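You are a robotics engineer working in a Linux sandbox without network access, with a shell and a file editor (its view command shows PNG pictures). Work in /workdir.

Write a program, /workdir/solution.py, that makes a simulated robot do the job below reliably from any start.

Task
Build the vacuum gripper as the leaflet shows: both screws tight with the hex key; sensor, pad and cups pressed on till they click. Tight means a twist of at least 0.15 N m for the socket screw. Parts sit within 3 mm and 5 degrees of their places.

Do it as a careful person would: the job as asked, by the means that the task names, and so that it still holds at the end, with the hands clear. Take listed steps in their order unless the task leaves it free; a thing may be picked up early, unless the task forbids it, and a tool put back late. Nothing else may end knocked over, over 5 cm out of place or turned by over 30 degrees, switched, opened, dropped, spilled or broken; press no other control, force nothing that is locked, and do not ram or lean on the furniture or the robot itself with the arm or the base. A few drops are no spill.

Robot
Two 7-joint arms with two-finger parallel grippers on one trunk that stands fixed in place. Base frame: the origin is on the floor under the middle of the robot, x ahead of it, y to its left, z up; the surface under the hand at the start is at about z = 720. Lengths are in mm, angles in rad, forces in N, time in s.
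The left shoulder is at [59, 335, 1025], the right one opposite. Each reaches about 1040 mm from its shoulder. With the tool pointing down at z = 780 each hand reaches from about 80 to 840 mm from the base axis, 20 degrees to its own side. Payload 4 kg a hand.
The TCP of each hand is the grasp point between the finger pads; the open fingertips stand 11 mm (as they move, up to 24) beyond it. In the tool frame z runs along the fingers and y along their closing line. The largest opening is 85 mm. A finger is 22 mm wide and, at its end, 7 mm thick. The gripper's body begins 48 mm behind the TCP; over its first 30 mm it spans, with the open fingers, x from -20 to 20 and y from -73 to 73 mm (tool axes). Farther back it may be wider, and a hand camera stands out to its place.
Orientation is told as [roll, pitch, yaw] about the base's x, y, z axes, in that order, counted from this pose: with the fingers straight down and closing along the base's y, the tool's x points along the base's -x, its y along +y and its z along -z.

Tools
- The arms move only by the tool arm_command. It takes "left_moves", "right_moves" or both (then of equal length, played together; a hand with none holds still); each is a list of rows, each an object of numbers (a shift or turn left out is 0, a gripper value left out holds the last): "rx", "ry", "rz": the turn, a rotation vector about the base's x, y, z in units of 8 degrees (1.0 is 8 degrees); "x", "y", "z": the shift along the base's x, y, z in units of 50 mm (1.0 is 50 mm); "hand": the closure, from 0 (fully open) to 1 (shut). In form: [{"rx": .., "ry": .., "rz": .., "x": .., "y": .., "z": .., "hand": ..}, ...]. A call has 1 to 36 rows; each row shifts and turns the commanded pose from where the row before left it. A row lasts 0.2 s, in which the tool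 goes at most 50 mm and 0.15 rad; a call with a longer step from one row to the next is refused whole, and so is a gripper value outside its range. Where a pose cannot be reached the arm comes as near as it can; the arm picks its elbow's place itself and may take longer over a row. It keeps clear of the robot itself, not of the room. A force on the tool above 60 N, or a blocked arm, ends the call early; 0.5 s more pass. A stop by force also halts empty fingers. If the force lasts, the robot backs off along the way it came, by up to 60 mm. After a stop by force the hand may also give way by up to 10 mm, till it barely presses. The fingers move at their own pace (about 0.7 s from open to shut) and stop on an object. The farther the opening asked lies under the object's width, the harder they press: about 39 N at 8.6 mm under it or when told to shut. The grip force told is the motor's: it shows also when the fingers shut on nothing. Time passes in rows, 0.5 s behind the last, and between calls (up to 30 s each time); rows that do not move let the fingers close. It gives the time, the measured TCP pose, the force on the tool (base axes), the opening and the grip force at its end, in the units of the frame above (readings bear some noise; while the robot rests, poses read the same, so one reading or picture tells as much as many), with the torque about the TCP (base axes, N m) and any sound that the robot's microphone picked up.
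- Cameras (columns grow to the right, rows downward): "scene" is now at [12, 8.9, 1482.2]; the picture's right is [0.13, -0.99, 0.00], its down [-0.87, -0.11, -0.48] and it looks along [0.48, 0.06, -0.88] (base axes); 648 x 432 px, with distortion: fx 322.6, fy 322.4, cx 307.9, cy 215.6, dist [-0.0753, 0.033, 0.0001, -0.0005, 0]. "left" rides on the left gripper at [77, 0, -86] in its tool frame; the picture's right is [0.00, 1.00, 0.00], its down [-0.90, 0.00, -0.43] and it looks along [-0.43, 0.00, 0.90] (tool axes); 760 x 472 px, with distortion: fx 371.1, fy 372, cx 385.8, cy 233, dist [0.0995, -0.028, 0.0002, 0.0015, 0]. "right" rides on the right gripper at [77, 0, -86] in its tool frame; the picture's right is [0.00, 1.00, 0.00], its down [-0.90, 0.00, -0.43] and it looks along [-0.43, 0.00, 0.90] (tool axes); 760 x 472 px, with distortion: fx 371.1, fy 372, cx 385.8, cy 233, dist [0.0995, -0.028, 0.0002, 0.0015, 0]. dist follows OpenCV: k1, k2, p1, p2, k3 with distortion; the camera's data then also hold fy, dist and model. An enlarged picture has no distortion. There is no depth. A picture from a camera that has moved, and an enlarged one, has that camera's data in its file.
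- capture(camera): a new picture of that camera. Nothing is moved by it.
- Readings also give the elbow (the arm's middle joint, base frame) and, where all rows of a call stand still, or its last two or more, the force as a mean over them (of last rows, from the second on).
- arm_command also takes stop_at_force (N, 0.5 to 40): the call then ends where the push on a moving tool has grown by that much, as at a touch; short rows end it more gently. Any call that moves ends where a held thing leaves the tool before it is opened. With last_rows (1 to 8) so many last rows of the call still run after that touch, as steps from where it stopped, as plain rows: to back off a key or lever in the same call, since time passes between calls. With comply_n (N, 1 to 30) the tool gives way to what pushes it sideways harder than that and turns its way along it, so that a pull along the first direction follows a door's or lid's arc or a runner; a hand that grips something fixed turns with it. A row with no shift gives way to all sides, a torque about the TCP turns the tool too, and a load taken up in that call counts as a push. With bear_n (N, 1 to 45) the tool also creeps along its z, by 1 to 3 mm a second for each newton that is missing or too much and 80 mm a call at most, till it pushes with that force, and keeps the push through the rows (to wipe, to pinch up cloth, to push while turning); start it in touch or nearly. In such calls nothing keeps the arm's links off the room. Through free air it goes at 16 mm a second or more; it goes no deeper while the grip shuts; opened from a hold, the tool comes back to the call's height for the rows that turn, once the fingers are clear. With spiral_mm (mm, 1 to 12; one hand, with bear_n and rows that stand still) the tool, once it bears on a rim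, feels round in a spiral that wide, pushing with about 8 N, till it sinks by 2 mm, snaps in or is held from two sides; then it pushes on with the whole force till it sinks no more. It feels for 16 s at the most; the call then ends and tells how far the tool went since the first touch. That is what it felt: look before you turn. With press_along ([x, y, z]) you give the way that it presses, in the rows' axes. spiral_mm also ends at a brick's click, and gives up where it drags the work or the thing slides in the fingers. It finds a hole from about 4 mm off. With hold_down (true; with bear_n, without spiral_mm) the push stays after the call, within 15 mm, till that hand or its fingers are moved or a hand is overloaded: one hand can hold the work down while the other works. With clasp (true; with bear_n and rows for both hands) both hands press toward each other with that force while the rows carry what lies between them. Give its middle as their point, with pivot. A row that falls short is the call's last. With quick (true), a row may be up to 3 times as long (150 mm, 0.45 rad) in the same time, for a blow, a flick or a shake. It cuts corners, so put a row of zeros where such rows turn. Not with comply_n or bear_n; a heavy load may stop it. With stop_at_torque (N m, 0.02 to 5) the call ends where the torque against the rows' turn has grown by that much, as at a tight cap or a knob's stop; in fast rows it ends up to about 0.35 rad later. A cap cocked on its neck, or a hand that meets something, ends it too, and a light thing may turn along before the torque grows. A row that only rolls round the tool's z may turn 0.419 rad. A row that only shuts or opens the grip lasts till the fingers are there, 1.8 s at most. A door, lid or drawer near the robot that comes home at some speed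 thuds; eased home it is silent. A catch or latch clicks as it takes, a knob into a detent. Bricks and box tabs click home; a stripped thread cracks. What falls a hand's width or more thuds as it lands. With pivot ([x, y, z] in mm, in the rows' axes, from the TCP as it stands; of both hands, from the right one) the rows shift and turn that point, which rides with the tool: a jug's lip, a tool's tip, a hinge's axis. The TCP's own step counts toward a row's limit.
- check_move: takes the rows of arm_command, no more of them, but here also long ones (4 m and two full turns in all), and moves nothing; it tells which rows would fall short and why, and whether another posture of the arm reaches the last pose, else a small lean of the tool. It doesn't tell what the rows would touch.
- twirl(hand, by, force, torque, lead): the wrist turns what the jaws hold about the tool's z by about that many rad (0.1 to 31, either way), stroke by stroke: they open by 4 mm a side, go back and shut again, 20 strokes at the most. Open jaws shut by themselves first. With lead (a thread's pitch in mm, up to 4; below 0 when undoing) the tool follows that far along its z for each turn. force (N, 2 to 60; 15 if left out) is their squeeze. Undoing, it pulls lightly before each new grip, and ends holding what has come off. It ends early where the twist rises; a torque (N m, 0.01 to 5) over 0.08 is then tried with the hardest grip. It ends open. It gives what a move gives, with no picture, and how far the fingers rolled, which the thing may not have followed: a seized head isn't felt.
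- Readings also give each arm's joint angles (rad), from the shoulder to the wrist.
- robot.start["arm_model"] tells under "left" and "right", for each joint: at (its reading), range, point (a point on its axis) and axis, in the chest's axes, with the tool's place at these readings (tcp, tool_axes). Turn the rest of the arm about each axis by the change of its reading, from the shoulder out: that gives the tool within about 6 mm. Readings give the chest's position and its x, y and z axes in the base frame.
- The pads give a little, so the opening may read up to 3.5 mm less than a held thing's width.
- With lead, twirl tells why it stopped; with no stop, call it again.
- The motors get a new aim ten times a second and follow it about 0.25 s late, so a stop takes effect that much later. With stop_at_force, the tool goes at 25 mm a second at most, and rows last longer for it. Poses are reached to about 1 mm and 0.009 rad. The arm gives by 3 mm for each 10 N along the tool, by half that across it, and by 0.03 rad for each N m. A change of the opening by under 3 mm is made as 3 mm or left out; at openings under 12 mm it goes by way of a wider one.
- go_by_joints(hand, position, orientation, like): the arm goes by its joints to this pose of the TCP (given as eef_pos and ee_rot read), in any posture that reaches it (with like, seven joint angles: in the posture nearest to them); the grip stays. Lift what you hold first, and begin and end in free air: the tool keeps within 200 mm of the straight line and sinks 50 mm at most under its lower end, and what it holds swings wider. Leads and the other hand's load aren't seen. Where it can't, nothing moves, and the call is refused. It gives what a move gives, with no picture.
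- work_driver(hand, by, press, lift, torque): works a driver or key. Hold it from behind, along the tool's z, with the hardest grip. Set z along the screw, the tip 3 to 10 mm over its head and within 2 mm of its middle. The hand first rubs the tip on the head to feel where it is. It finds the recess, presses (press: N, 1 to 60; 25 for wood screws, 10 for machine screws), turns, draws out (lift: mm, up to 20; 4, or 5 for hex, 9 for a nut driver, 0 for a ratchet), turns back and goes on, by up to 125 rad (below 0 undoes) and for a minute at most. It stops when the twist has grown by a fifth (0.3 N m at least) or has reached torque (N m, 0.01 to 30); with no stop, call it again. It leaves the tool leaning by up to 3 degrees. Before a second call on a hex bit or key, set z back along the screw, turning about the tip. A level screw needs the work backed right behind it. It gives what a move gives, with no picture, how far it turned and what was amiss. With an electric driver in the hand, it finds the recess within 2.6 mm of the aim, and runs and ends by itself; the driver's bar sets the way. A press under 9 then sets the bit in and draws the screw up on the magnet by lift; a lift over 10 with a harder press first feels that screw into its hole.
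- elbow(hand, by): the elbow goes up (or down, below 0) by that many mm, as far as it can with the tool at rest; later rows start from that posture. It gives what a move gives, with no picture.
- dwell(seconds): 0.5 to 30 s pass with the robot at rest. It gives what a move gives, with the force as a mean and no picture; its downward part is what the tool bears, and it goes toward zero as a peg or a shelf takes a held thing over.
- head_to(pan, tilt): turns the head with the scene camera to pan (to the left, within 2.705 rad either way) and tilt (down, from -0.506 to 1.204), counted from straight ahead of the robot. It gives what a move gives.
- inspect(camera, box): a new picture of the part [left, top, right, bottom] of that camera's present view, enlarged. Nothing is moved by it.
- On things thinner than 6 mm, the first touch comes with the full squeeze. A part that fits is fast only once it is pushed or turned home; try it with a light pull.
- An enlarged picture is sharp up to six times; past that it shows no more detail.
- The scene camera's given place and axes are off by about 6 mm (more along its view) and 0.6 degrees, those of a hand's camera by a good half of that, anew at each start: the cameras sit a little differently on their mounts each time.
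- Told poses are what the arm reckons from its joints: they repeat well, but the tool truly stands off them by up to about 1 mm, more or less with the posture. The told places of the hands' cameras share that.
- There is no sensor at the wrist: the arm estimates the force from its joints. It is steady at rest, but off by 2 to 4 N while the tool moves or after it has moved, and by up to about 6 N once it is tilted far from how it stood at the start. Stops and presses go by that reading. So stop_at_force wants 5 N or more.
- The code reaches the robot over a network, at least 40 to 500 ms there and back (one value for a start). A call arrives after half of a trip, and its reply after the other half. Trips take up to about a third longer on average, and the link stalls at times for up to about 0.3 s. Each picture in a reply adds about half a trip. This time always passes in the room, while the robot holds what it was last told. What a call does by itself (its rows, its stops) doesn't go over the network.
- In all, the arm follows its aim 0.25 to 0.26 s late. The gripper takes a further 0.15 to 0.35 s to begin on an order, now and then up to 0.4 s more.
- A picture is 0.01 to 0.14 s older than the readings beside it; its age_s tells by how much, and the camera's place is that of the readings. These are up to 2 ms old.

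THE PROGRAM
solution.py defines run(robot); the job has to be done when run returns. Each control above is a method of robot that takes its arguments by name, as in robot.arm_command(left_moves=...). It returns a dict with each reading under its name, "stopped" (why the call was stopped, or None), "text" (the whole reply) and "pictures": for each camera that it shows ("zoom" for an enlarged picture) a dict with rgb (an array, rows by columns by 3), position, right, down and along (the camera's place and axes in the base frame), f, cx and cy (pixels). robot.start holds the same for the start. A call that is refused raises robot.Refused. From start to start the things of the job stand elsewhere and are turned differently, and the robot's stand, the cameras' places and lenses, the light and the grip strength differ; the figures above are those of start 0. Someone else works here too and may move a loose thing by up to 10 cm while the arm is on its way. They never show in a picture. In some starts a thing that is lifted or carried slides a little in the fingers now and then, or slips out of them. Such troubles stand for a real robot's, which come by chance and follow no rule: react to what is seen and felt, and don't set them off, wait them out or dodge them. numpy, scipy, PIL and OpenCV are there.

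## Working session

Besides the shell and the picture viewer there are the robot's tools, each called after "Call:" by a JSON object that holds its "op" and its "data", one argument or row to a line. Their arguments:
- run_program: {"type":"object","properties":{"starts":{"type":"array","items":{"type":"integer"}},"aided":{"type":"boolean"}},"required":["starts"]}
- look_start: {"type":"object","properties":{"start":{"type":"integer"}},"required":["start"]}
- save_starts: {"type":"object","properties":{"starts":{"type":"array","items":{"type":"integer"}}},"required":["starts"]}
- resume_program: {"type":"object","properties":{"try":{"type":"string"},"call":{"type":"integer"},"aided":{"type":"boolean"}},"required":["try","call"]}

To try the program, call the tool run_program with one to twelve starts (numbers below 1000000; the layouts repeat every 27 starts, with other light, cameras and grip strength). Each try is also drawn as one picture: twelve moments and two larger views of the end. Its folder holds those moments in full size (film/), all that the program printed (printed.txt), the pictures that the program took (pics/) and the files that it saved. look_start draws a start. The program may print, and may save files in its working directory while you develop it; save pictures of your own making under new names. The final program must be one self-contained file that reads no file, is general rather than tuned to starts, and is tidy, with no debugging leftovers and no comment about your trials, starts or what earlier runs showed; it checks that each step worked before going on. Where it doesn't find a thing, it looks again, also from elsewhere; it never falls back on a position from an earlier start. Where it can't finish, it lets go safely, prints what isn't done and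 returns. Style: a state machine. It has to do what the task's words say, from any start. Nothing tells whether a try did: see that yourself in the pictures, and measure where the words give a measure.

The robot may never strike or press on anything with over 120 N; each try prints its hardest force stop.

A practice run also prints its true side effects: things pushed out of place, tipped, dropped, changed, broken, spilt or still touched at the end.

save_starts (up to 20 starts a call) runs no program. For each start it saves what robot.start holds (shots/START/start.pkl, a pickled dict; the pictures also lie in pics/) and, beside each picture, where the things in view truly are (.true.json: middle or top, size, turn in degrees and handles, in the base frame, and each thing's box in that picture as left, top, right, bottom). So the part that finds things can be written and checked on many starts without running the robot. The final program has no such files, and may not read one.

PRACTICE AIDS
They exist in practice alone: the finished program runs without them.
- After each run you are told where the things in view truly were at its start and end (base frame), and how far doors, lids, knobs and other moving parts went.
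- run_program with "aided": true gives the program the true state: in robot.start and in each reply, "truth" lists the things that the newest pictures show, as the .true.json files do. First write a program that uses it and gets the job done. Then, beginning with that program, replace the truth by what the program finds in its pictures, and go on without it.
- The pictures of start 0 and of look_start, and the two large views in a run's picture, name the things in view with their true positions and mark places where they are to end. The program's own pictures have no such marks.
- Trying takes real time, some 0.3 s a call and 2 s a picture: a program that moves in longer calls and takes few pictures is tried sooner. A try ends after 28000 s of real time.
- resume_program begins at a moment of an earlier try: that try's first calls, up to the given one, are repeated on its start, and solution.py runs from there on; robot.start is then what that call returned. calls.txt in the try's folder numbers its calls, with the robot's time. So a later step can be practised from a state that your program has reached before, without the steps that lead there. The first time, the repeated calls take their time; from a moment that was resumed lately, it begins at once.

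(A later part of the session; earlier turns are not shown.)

```bash
cd /workdir; ls; ls src; wc -l src/*
```

```text
__pycache__
cal.pkl
cal0.pkl
dat.py
gather.py
last.sh
layout_rough.pkl
lib0.py
m1.py
m2.py
m3.py
meas.py
mont.py
pics
ref.pkl
runs
shots
solution.py
src
start0
t1.py
t2.py
t3.py
t4.py
t5.py
t6.py
t7.py
t8.py
t9.py
v
a_geometry.py
b_hand.py
c_shapes.py
d_arm.py
e_view.py
f_fit.py
g_kinds.py
  159 src/a_geometry.py
   42 src/b_hand.py
  113 src/c_shapes.py
  164 src/d_arm.py
  112 src/e_view.py
  148 src/f_fit.py
  128 src/g_kinds.py
  866 total
```

```bash
cd /workdir; cat src/a_geometry.py src/b_hand.py src/c_shapes.py
```

```text
"""Assembles the vacuum gripper on its stand, in the order of the leaflet.

Lengths are in mm and angles in rad. The program is a state machine (class Job) on top of
  - models of the parts, the fixtures and the hand, made of boxes and cylinders,
  - vision, which fits these models to pictures from the hand cameras,
  - a planner, which chooses collision-free grips and turns parts over by regripping,
  - the arms' moves, with force stops wherever something may be touched.
"""
import itertools
from functools import lru_cache

import cv2
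import numpy as np
from scipy.optimize import least_squares
from scipy.spatial.transform import Rotation

TABLE = 720.0
UP = np.array([0.0, 0.0, 1.0])
DOWNWARD = np.diag([-1.0, 1.0, -1.0])


# ---------------------------------------------------------------------------------------------
# Geometry
# ---------------------------------------------------------------------------------------------

def turn(vector):
    """Rotation matrix (or matrices) of a rotation vector."""
    return Rotation.from_rotvec(vector).as_matrix()


def unit(v):
    v = np.asarray(v, float)
    return v / np.maximum(np.linalg.norm(v, axis=-1, keepdims=True), 1e-9)


def angle(a, b):
    return np.arccos(np.clip((unit(a) * unit(b)).sum(-1), -1, 1))


def wrap(a):
    return (a + np.pi) % (2 * np.pi) - np.pi


def swing(a, b):
    """Rotation vector of the shortest turn that takes direction a to direction b."""
    axis = np.cross(a, b) + [1e-9, 0, 0]
    return unit(axis) * angle(a, b)[..., None]


def heading(a):
    return np.array([np.cos(a), np.sin(a), 0.0])


class Pose:
    """A place and an orientation."""

    def __init__(self, p=(0, 0, 0), R=np.eye(3)):
        self.p, self.R = np.array(p, float), R

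    def __call__(self, points):
        return np.asarray(points, float) @ self.R.T + self.p

    def __matmul__(self, other):
        return Pose(self(other.p), self.R @ other.R)

    def __add__(self, shift):
        return Pose(self.p + shift, self.R)

    def local(self, points):
        return (np.asarray(points, float) - self.p) @ self.R

    def inverse(self):
        return Pose(-self.p @ self.R, self.R.T)

    @property
    def axis(self):
        return self.R[:, 2]

    @property
    def yaw(self):
        return np.arctan2(self.R[1, 0], self.R[0, 0])

    @property
    def tilt(self):
        return float(angle(self.axis, UP))


class Solid:
    """A box or, if round, a cylinder about its own z."""

    def __init__(self, pose, half, round_=False):
        self.pose, self.half, self.round = pose, np.array(half, float), round_

    def moved(self, pose):
        return Solid(pose @ self.pose, self.half, self.round)

    def corners(self, grow=0.0):
        ring = RING[::3] if self.round else np.array([[1, 1, 0], [1, -1, 0], [-1, -1, 0], [-1, 1, 0]])
        return self.pose(np.vstack([ring + UP, ring - UP]) * (self.half + grow))

    def skin(self, step):
        """Points on the surface, at most step apart."""
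        ticks = [np.linspace(-1, 1, int(np.ceil(2 * h / step)) + 1) for h in self.half]
        grid = np.stack(np.meshgrid(*ticks), -1).reshape(-1, 3)
        grid = grid[abs(grid).max(1) > 0.999]
        if self.round:
            grid[:, :2] = unit(grid[:, :2]) * abs(grid[:, :2]).max(1, keepdims=True)
        return self.pose(grid * self.half)


RING = np.array([heading(a) for a in np.arange(48) * np.pi / 24])


def box(x, y, z0, z1, hx, hy, yaw=0.0):
    return Solid(Pose((x, y, (z0 + z1) / 2), turn(UP * yaw)), (hx, hy, (z1 - z0) / 2))


def post(x, y, z0, z1, r):
    return Solid(Pose((x, y, (z0 + z1) / 2)), (r, r, (z1 - z0) / 2), True)


class Obstacles:
    """A set of solids, arranged for distance queries."""

    def __init__(self, solids):
        self.p = np.array([s.pose.p for s in solids])
        self.R = np.array([s.pose.R for s in solids])
        self.half = np.array([s.half for s in solids])
        self.round = np.array([s.round for s in solids])
        reach = (abs(self.R) @ self.half[..., None])[..., 0]
        self.low, self.high = self.p - reach, self.p + reach

    def gap(self, points, most=12.0):
        """Least distance of the points from the solids (below 0 inside), up to most."""
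        near = ((points.max(0) > self.low - most) & (points.min(0) < self.high + most)).all(1)
        if not near.any():
            return most
        local = (points[None] - self.p[near, None]) @ self.R[near]
        d = abs(local) - self.half[near, None]
        rounds = self.round[near]
        d[rounds, :, 0] = np.hypot(local[rounds, :, 0], local[rounds, :, 1]) - self.half[near][rounds, :1]
        d[rounds, :, 1] = -1e3
        outside = np.maximum(d, 0)
        return min(most, float((np.sqrt((outside * outside).sum(2)) + np.minimum(d.max(2), 0)).min()))

    def hide(self, points, eye):
        """Which of the points the solids hide from the eye."""
        o = (points[None] - self.p[:, None]) @ self.R
        d = (eye - self.p[:, None]) @ self.R - o + 1e-9
        half = np.maximum(self.half[:, None] - 0.3, 0.01)
        t0, t1 = (-half - o) / d, (half - o) / d
        first, last = np.minimum(t0, t1).max(2), np.maximum(t0, t1).min(2)
        a, b = (d[..., :2] ** 2).sum(2), (o[..., :2] * d[..., :2]).sum(2)
        root = np.sqrt(np.maximum(b * b - a * ((o[..., :2] ** 2).sum(2) - half[..., 0] ** 2), 0))
        first = np.where(self.round[:, None], np.maximum(first, (-b - root) / a), first)
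        last = np.where(self.round[:, None], np.minimum(last, (-b + root) / a), last)
        return ((last > np.maximum(first, 0)) & (first < 1)).any(0)


# ---------------------------------------------------------------------------------------------
# The hand, in its tool frame
# ---------------------------------------------------------------------------------------------

STROKE = 85.0


def fingertip(width):
    """How far the fingertips stand beyond the TCP at this opening."""
    return np.sqrt(57.15 ** 2 - (width / 2 - 5.7) ** 2) - 32.7


def link(a, b, half_x, half_thick):
    """A bar of the finger linkage between two points (y, z)."""
    a, b = np.array([0, *a]), np.array([0, *b])
    R = turn([np.arctan2(a[1] - b[1], b[2] - a[2]), 0, 0])
    return Solid(Pose((a + b) / 2, R), (half_x, half_thick, np.linalg.norm(b - a) / 2))


@lru_cache(None)
def hand_solids(width):
    """The hand at this opening: the two finger pads first."""
    h, e, shut = width / 2, fingertip(width), 1 - width / STROKE
    crank = (62 - 7 * shut, -87 + 24 * shut)
    solids = [box(0, s * (h + 3.5), e - 37, e, 11, 3.5) for s in (1, -1)]
    for s in (1, -1):
        solids += [link((s * (h + 5), e - 24), (s * (h + 25), e - 51), 12, 5),
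                   link((s * (h + 22), e - 47), (s * crank[0], crank[1]), 13, 7),
                   link((s * (h + 9), e - 40), (s * 13, -77), 19.5, 6)]
    camera = Solid(Pose((82, 0, -97), turn([0, -0.445, 0])), (22, 22, 13))
    return solids + [camera, box(0, 0, -90, -60, 20, 62), box(0, 0, -150, -72, 37, 43),
                     box(52, 0, -185, -120, 42, 52), post(0, 0, -330, -150, 48)]


@lru_cache(None)
def hand_skin(width):
    """Points on the hand's surface, in three groups: finger pads, linkage, body."""
    solids = hand_solids(width)
    return [np.vstack([s.skin(step) for s in group])
            for group, step in ((solids[:2], 4.5), (solids[2:8], 9), (solids[8:], 22))]


# ---------------------------------------------------------------------------------------------
# The things. Each has its own frame: z is up once it is mounted, and starts at its underside.
# ---------------------------------------------------------------------------------------------

def circle(x, y, z, r, count=None, sunk=0.0):
    """Points and tangents of a level circle; sunk is how far it lies under the face that it is seen through."""
    a = np.linspace(0, 2 * np.pi, count or int(np.clip(4 * r, 14, 48)), endpoint=False)
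    c, s, o = np.cos(a), np.sin(a), 0 * a
    return np.stack([x + r * c, y + r * s, z + o, -s, c, o, sunk + o], 1)


def line(a, b, count=10):
    """Points and tangents of a straight edge."""
    a, b = np.array(a, float), np.array(b, float)
    t = (np.arange(count)[:, None] + 0.5) / count
    return np.hstack([a + t * (b - a), np.tile([*unit(b - a), 0], (count, 1))])


def rectangle(z, hx, hy, count=14):
    corners = [(hx, hy, z), (-hx, hy, z), (-hx, -hy, z), (hx, -hy, z)]
    return np.vstack([line(corners[i - 1], corners[i], count) for i in range(4)])


class Shape:
    """A thing's solids, its sharp edges, and its round flanks as (x, y, r0, z0, r1, z1)."""

    def __init__(self, solids, edges, flanks=(), coloured=None, opaque=None):
        self.solids, self.edges, self.flanks = solids, np.vstack(edges), flanks
        self.coloured, self.opaque = coloured or solids, Obstacles(opaque or solids)
        self.height = max(s.corners()[:, 2].max() for s in solids)
        self.middle = UP * self.height / 2
        self.skin = np.vstack([s.skin(max(3.5, s.half.max() / 5)) for s in solids])
        self.core = np.vstack([Solid(s.pose, s.half * 0.8, s.round).skin(max(3.0, s.half.max() / 3)) for s in self.coloured])
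        self.radius = max(np.linalg.norm(s.corners() - self.middle, axis=1).max() for s in solids)

    def outline(self, eye):
        """Points and tangents of the edges that are seen from the eye (given in the thing's frame)."""
        edges = [self.edges]
        for x, y, r0, z0, r1, z1 in self.flanks:
            cos = (r0 + (r1 - r0) * (eye[2] - z0) / (z1 - z0)) / np.hypot(eye[0] - x, eye[1] - y)
            if abs(cos) < 1:
                for side in (1, -1):
                    out = heading(np.arctan2(eye[1] - y, eye[0] - x) + side * np.arccos(cos))
                    edges.append(line([x, y, z0] + r0 * out, [x, y, z1] + r1 * out, int(min(2 + (z1 - z0) / 2, 10))))
        edges = np.vstack(edges)
        return edges[~self.opaque.hide(edges[:, :3] + edges[:, 6:] * UP, eye)]


def lathe(profile, rims, coloured=slice(None)):
    """A round thing from its profile and its sharp rims, both as (radius, z) from below."""
    flanks = [(0, 0, *a, *b) for a, b in zip(profile, profile[1:]) if b[1] > a[1]]
    solids = []
    for _, _, r0, z0, r1, z1 in flanks:
        ticks = np.linspace(0, 1, int(np.ceil(abs(r1 - r0) / 1.7)) + 1 + (r0 == r1))
        solids += [post(0, 0, z0 + a * (z1 - z0), z0 + b * (z1 - z0), r0 + (r1 - r0) * (a + b) / 2 - abs(r1 - r0) * (b - a) / 4)
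                   for a, b in zip(ticks, ticks[1:])]
    return Shape(solids, [circle(0, 0, z, r, None, *sunk) for r, z, *sunk in rims], [f for f in flanks if f[5] - f[3] > 1.5], solids[coloured])


CORNERS = [(1, 1), (1, -1), (-1, 1), (-1, -1)]
STEMS = [(50.0 * a, 50.0 * b) for a, b in CORNERS]
SCREW_HOLES = [(21.0, 0.0), (-21.0, 0.0)]
SENSOR_HOLE = (0.0, -53.0)


def flange_holes(z):
    return [circle(x, y, z, 4.5) for x, y in SCREW_HOLES] + [circle(0, 27, z, 3.5), circle(0, -27, z, 5)]


STAND = Shape(
    [box(0, 0, 0, 8, 50, 60), post(0, 0, 8, 29, 22), box(0, 0, 29, 45, 31, 38),
     post(0, 27, 45, 57, 3), post(0, -27, 45, 57, 4.5)],
    [rectangle(45, 31, 38), circle(0, 27, 57, 2), circle(0, -27, 57, 3.5)]
    + [circle(x, y, 45, 4.15, 20) for x, y in SCREW_HOLES] + [circle(40.7 * a, 50.6 * b, 9, 3.4) for a, b in CORNERS],
    [(0, 27, 3, 46, 3, 55), (0, -27, 4.5, 46, 4.5, 55)])

PLATE = Shape(
    [box(0, 0, 0, 8, 31, 38), post(0, 0, 8, 18, 9), post(0, 0, 18, 28, 5), post(*SENSOR_HOLE, 0, 8, 12)]
    + [solid for x, y in STEMS for solid in (box(0.72 * x, 0.72 * y, 0, 7.6, 20, 7.5, np.arctan2(y, x)),
                                             post(x, y, 0, 7.6, 11), post(x, y, 7.6, 41, 4))],
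    flange_holes(8) + [circle(*SENSOR_HOLE, 8, 6.2), circle(*SENSOR_HOLE, 8, 12), circle(0, 0, 28, 4),
                       line((31, -20, 8), (31, 20, 8)), line((-31, -20, 8), (-31, 20, 8)), line((-20, 38, 8), (20, 38, 8))]
    + [circle(x, y, z, r, 18) for x, y in STEMS for z, r in ((41, 3), (7.5, 11))],
    [(0, 0, 9, 9, 9, 17), (0, 0, 5, 20, 5, 27)] + [(x, y, 4, 10, 4, 39) for x, y in STEMS])

GASKET = Shape([box(0, 0, 0, 4, 31, 38)], flange_holes(4) + [rectangle(4, 31, 38)])

KEY = Shape([box(0, 0, 86, 106, 35, 8), post(0, 0, 0, 86, 3.3)],
            [rectangle(105, 34, 7), rectangle(87, 34, 7)], [(0, 0, 3.2, 40, 3.2, 84)])

SCREW = lathe([(3, 0), (4, 1.3), (4, 22), (6.5, 22), (6.5, 30)], [(2.8, 0), (6.5, 22), (6.4, 29.8)])
SENSOR = lathe([(4.5, 0), (6, 1.5), (6, 12), (8, 12), (8, 34)], [(4.5, 0), (8, 12), (7.8, 33.7), (5.4, 34.2)], slice(2, 3))
PAD = lathe([(11, 0), (11, 11.5), (24, 18), (26, 18), (26, 27)], [(11, 0.3), (26, 18.3), (26, 26.5), (8.9, 27), (7.6, 27)])
COLLAR = lathe([(9, 0), (9, 10)], [(9, 0.4), (9, 9.6), (4.3, 0.8, -0.8), (4.3, 9.2, 0.8)])
CUP = lathe([(7.5, 0), (7.5, 9), (9.8, 11.4), (7.5, 14), (11, 18.7)],
            [(7.5, 0.4), (4.15, 0.8, -0.8), (9.8, 11.4), (11, 18.5), (4.85, 15.2, 3.5)])
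SPRING = Shape([post(0, 0, 0, 16, 7)], [circle(0, 0, z, r, 30) for z in (1, 15) for r in (5.3, 6.8)],
               [(0, 0, 6.8, 1, 6.8, 15)], opaque=[post(0, 0, 1, 15, 6.8)])

LEAFLET = Shape([box(0, 0, 0, 297, 0.3, 210)],
                [line((0, a, b), (0, c, d), 25) for a, b, c, d in
                 ((-210, 0, 210, 0), (210, 0, 210, 297), (210, 297, -210, 297), (-210, 297, -210, 0))])

PEGS = [(x, y) for x in (-75, -25, 25) for y in (-75, -25, 25, 75)] + [(80, 40)]
BASES = [box(0, 215, 0, 6, 110, 100), box(5, -200, 0, 6, 115, 70), box(-20, -375, 0, 6, 23, 75), STAND.solids[0]]
FITTINGS = ([post(x, 215 + y, 6, 13.5, 3) for x, y in PEGS] + [post(80, 175, 6, 20, 13)]
            + [box(x, y, 6, 14, 25, 4) for x in (45, -70) for y in (-185, -215)]
            + [post(b.pose.p[0] + i * (b.half[0] - inset), b.pose.p[1] + j * (b.half[1] - inset), 6, b.half[2] * 2 + 1.5, 3.5)
               for b, inset in zip(BASES, (6, 6, 6, 9.3)) for i, j in CORNERS])
RACK = box(-20, -375, 6, 36, 13, 60)
STAND_LABEL = box(-40, 0, 8, 8.1, 6.5, 36)
KEY_HOME = Pose((-20, -420, 3))
```

```bash
cd /workdir; cat src/d_arm.py src/e_view.py
```

```text
# ---------------------------------------------------------------------------------------------
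# The arms
# ---------------------------------------------------------------------------------------------

UPPER_ARM, FOREARM, WRIST_TO_TCP = 420.8, 314.3, 309.5


class Trouble(Exception):
    """A step did not work and is worth another try."""


class Dropped(Trouble):
    """The held thing has left the fingers."""


def tool_turn(lean, yaw):
    """The tool's orientation: turned by yaw about the vertical, then leaned by a rotation vector."""
    return turn(lean) @ turn(np.multiply.outer(yaw, UP)) @ DOWNWARD


def lean_and_yaw(R):
    """The inverse of tool_turn."""
    lean = swing(-UP, R[..., 2])
    upright = turn(-lean) @ R @ DOWNWARD
    return lean, np.arctan2(upright[..., 1, 0], upright[..., 0, 0])


class Arm:
    """One arm with its gripper. Its natural yaw has the hand camera on the side far from the shoulder."""

    def __init__(self, robot, name):
        self.robot, self.name = robot, name
        self.side = 1 if name == "left" else -1
        self.shoulder = np.array([59.0, 335.0 * self.side, 1025.0])
        self.reply = robot.start
        self.sounds = ""

    def read(self, what):
        return self.reply[f"{self.name}_{what}"]

    @property
    def pose(self):
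        return Pose(self.read("eef_pos"), Rotation.from_euler("xyz", self.read("ee_rot")).as_matrix() @ DOWNWARD)

    @property
    def opening(self):
        return self.read("opening")

    @property
    def force(self):
        return np.array(self.read("wrist_force"))

    def azimuth(self, p):
        return np.arctan2(p[..., 1] - self.shoulder[1], p[..., 0] - self.shoulder[0])

    def leaning(self, p, lean=0.0, twist=0.0):
        """The orientation at p that leans away from the shoulder, twisted from the natural yaw."""
        a = self.azimuth(p)
        return tool_turn(np.multiply.outer(-lean, heading(a + np.pi / 2)), a + np.pi + twist)

    def strain(self, p, R):
        """How awkward tool poses are with the elbow up; infinite where the arm cannot take them."""
        z = R[..., 2]
        span = p - WRIST_TO_TCP * z - self.shoulder
        reach = np.linalg.norm(span, axis=-1)
        out = unit(span)
        across = unit(np.cross(UP, out))
        cos = np.clip((UPPER_ARM ** 2 + reach ** 2 - FOREARM ** 2) / (2 * UPPER_ARM * reach), -1, 1)[..., None]
        forearm = unit(span - UPPER_ARM * (cos * out + np.sqrt(1 - cos ** 2) * np.cross(out, across)))
        roll = abs(np.arctan2((z * across).sum(-1), (z * np.cross(across, forearm)).sum(-1)))
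        bend = angle(z, forearm)
        spin = angle(R[..., 1], np.cross(z, forearm))
        twist = abs(wrap(lean_and_yaw(R)[1] - self.azimuth(p) - np.pi))
        excess = [(reach - 690) / 25, (420 - reach) / 40, (0.55 - bend) / 0.2, (bend - 1.75) / 0.15,
                  (spin - 1.7) / 0.5, roll / 1.3, twist / 2.2]
        able = ((reach > 345) & (reach < 731) & (bend > 0.25) & (bend < 1.97)
                & (roll < 1.9) & (spin < 2.55) & (twist < 2.55))
        return np.where(able, sum(np.maximum(e, 0) ** 2 for e in excess), np.inf)

    def within_reach(self, pose, reach=715.0):
        """The pose, drawn toward the shoulder if the arm would have to stretch for it."""
        span = pose.p - WRIST_TO_TCP * pose.axis - self.shoulder
        excess = np.hypot(*span[:2]) - np.sqrt(reach ** 2 - span[2] ** 2)
        return pose + -max(excess, 0) * unit(span * [1, 1, 0])

    def between(self, start, goal, step, twist_near=0.0):
        """Poses from start to goal, a row apart, on the side of the turn that the wrist allows."""
        (lean0, yaw0), (lean1, yaw1) = lean_and_yaw(start.R), lean_and_yaw(goal.R)
        middle0, middle1 = self.azimuth(start.p) + np.pi + twist_near, self.azimuth(goal.p) + np.pi
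        yaw0, yaw1 = middle0 + wrap(yaw0 - middle0), middle1 + wrap(yaw1 - middle1)
        turned = np.hypot(np.linalg.norm(lean1 - lean0), yaw1 - yaw0)
        n = int(np.ceil(max(1, np.linalg.norm(goal.p - start.p) / step, turned / 0.13)))
        return [Pose(start.p + t * (goal.p - start.p), tool_turn(lean0 + t * (lean1 - lean0), yaw0 + t * (yaw1 - yaw0)))
                for t in np.arange(1, n + 1) / n]

    def rows(self, legs):
        """Rows of arm_command for legs of (goal pose, mm per row), from where the tool stands."""
        rows, last, twist = [], self.pose, -self.side * self.read("joint angles")[6]
        for goal, step in legs:
            for pose in self.between(last, goal, step, twist):
                spin = Rotation.from_matrix(pose.R @ last.R.T).as_rotvec() / np.radians(8)
                values = [*(pose.p - last.p) / 50, *spin]
                rows.append(dict(zip(("x", "y", "z", "rx", "ry", "rz"), map(float, values))))
                last = pose
            twist = 0.0
        return rows

    def call(self, tool, **arguments):
        self.reply = getattr(self.robot, tool)(**arguments)
        self.sounds += "".join(line for line in self.reply["text"].split("\n") if line.startswith("heard"))
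        if "left the tool" in (self.reply["stopped"] or ""):
            raise Dropped("the part slipped out of the fingers")
        return self.reply["stopped"]

    def play(self, rows, **options):
        """Plays the rows; tells why they were stopped, if they were."""
        for i in range(0, len(rows), 36):
            stopped = self.call("arm_command", **{self.name + "_moves": rows[i:i + 36]}, **options)
            if stopped:
                return stopped
        return None

    def off(self, goal):
        """The tool's distance from the goal, with a turn counted at a lever of 100 mm."""
        pose = self.pose
        return np.linalg.norm(pose.p - goal.p) + 100 * Rotation.from_matrix(pose.R @ goal.R.T).magnitude()

    def go(self, legs, width=None):
        """Moves through free air, and sets the opening on the way."""
        rows = self.rows(legs)
        if width is not None:
            rows[0]["hand"] = float(np.clip(1 - width / STROKE, 0, 1))
        stopped = self.play(rows)
        goal = legs[-1][0]
        if not stopped and self.off(goal) > 8:
            stopped = self.play(self.rows([(goal, 25)]))
        if stopped or self.off(goal) > 12:
            raise Trouble(f"the {self.name} arm did not get to its goal ({stopped})")

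    def settle(self, goal, tolerance=0.5):
        """Takes out what is left of the error after a move."""
        for gain in (1.0, 0.7, 0.7):
            pose = self.pose
            if np.linalg.norm(pose.p - goal.p) < tolerance and self.off(goal) < tolerance + 0.8:
                return
            self.play(self.rows([(Pose(pose.p + gain * (goal.p - pose.p), goal.R), 8)]) + [{}])

    def feel(self, goal, force=6.0, step=4.0):
        """Moves slowly to the goal or to a touch; tells how far it stayed short along the way."""
        way = unit(goal.p - self.pose.p)
        self.play(self.rows([(goal, step)]), stop_at_force=force)
        return float((goal.p - self.pose.p) @ way)

    def set_width(self, width):
        self.play([{"hand": float(np.clip(1 - width / STROKE, 0, 1))}])

    def raise_elbow(self):
        """Brings the elbow back up if it has swung out to the side."""
        pose = self.pose
        across = unit(np.cross(UP, pose.p - WRIST_TO_TCP * pose.axis - self.shoulder))
        if abs((self.read("elbow") - self.shoulder) @ across) > 90:
            self.call("elbow", hand=self.name, by=200)


# ---------------------------------------------------------------------------------------------
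# Pictures
# ---------------------------------------------------------------------------------------------

def camera_pose(picture):
    return Pose(picture["position"], np.array([picture["right"], picture["down"], picture["along"]]).T)


def misplacement(error):
    """The pose that a vector of three shifts and three turns (at a lever of 200 mm) stands for."""
    return Pose(error[:3], turn(error[3:] / 200))


class View:
    """A picture without distortion, with its camera and the hand's solids.

    table is the table's colour as this camera shows it; all colours are judged against it.
    """

    def __init__(self, picture, error=np.zeros(6), hand=(), shrink=1, table=np.full(3, 100.0)):
        self.rgb = cv2.resize(np.float32(picture["rgb"]), None, fx=1 / shrink, fy=1 / shrink,
                              interpolation=cv2.INTER_AREA)
        self.f = picture["f"] / shrink
        self.centre = (np.array([picture["cx"], picture["cy"]]) + 0.5) / shrink - 0.5
        self.size = np.array(self.rgb.shape[1::-1])
        self.told = camera_pose(picture)
        self.pose = self.told @ misplacement(error)
        self.hand = list(hand)
        self.soft = cv2.GaussianBlur(self.rgb, (0, 0), 0.8)
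        self.tone = np.sqrt(self.soft * 100 / table[1] + 4)
        red, self.light, blue = np.float32(np.log(self.soft + 6) - np.log(table + 6)).transpose(2, 0, 1)
        self.redness, self.blueness = red - self.light, blue - self.light

    def project(self, points):
        c = self.pose.local(points)
        return c[..., :2] / np.maximum(c[..., 2:], 1) * self.f + self.centre

    def rays(self, pixels):
        flat = (np.asarray(pixels, float) - self.centre) / self.f
        return unit(np.concatenate([flat, np.ones_like(flat[..., :1])], -1) @ self.pose.R.T)

    def on_level(self, pixels, z):
        rays = self.rays(pixels)
        return self.pose.p + rays * (z - self.pose.p[2]) / rays[..., 2:]

    def scale(self, point):
        """Pixels per mm at this point."""
        return self.f / self.pose.local(point)[2]

    def inside(self, pixels, border=3):
        return ((pixels > border) & (pixels < self.size - 1 - border)).all(-1)

    def cover(self, solids, grow=0.0):
        """The mask of the pixels on which these solids lie."""
        mask = np.zeros(self.rgb.shape[:2], np.uint8)
        for solid in solids:
            corners = solid.corners(grow)
            if self.pose.local(corners)[:, 2].min() > 5:
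                cv2.fillConvexPoly(mask, cv2.convexHull(np.int32(self.project(corners) * 4)), 1, shift=2)
        return mask > 0


def sample(image, pixels):
    """The image's values at a two-dimensional array of pixel places."""
    return cv2.remap(image, np.float32(pixels), None, cv2.INTER_LINEAR, borderMode=cv2.BORDER_REPLICATE)


class Camera:
    """The camera of one hand; error is how it sits off its told place."""

    def __init__(self, arm):
        picture = arm.robot.start["pictures"][arm.name]
        self.arm = arm
        self.mount = arm.pose.inverse() @ camera_pose(picture)
        self.f, self.centre = picture["f"], np.array([picture["cx"], picture["cy"]])
        self.size = np.array(picture["rgb"].shape[1::-1])
        self.error = np.zeros(6)

    def shoot(self, point, field, shrink=1):
        """An enlarged picture that is centred on the point and about field mm high there."""
        tool = self.arm.pose
        c = (tool @ self.mount @ misplacement(self.error)).local(point)
        flat = c[:2] / c[2]
        middle = self.centre + self.f * flat * (1 + 0.1 * flat @ flat)
        half = self.size / 2 * np.clip(self.f * field / c[2] / self.size[1], 1 / 6, 1)
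        middle = np.clip(middle, half, self.size - half)
        reply = self.arm.robot.inspect(camera=self.arm.name, box=[int(x) for x in (*middle - half, *middle + half)])
        hand = [s.moved(tool) for s in hand_solids(round(self.arm.opening))[:8]]
        return View(reply["pictures"]["zoom"], self.error, hand, shrink)

    def vantages(self, point, sights, distance):
        """For each line of sight, the best tool pose to look at the point from, and its cost."""
        lean, twist = (a.ravel() for a in np.meshgrid(np.arange(-0.1, 0.65, 0.1), np.arange(-1.8, 1.81, 0.3)))
        R = self.arm.leaning(point, lean, twist)
        turned = Rotation.from_matrix(R @ self.arm.pose.R.T).magnitude()
        found = []
        for sight in sights:
            p = point - distance * sight - R @ self.mount.p
            c = sight @ (R @ self.mount.R)
            right, down = c[:, 0] / c[:, 2], c[:, 1] / c[:, 2]
            cost = (self.arm.strain(p, R) + (right / 0.4) ** 4 + ((down + 0.18) / 0.2) ** 4 + 0.5 * turned
                    + np.linalg.norm(p - self.arm.pose.p, axis=1) / 500)
            best = cost.argmin()
            found.append((cost[best], Pose(p[best], R[best])))
        return found


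def sight_lines(slant, count=12):
    """Lines of sight that slant from straight down toward all sides."""
    return [np.sin(slant) * heading(a) - np.cos(slant) * UP for a in np.arange(count) * 2 * np.pi / count]
```

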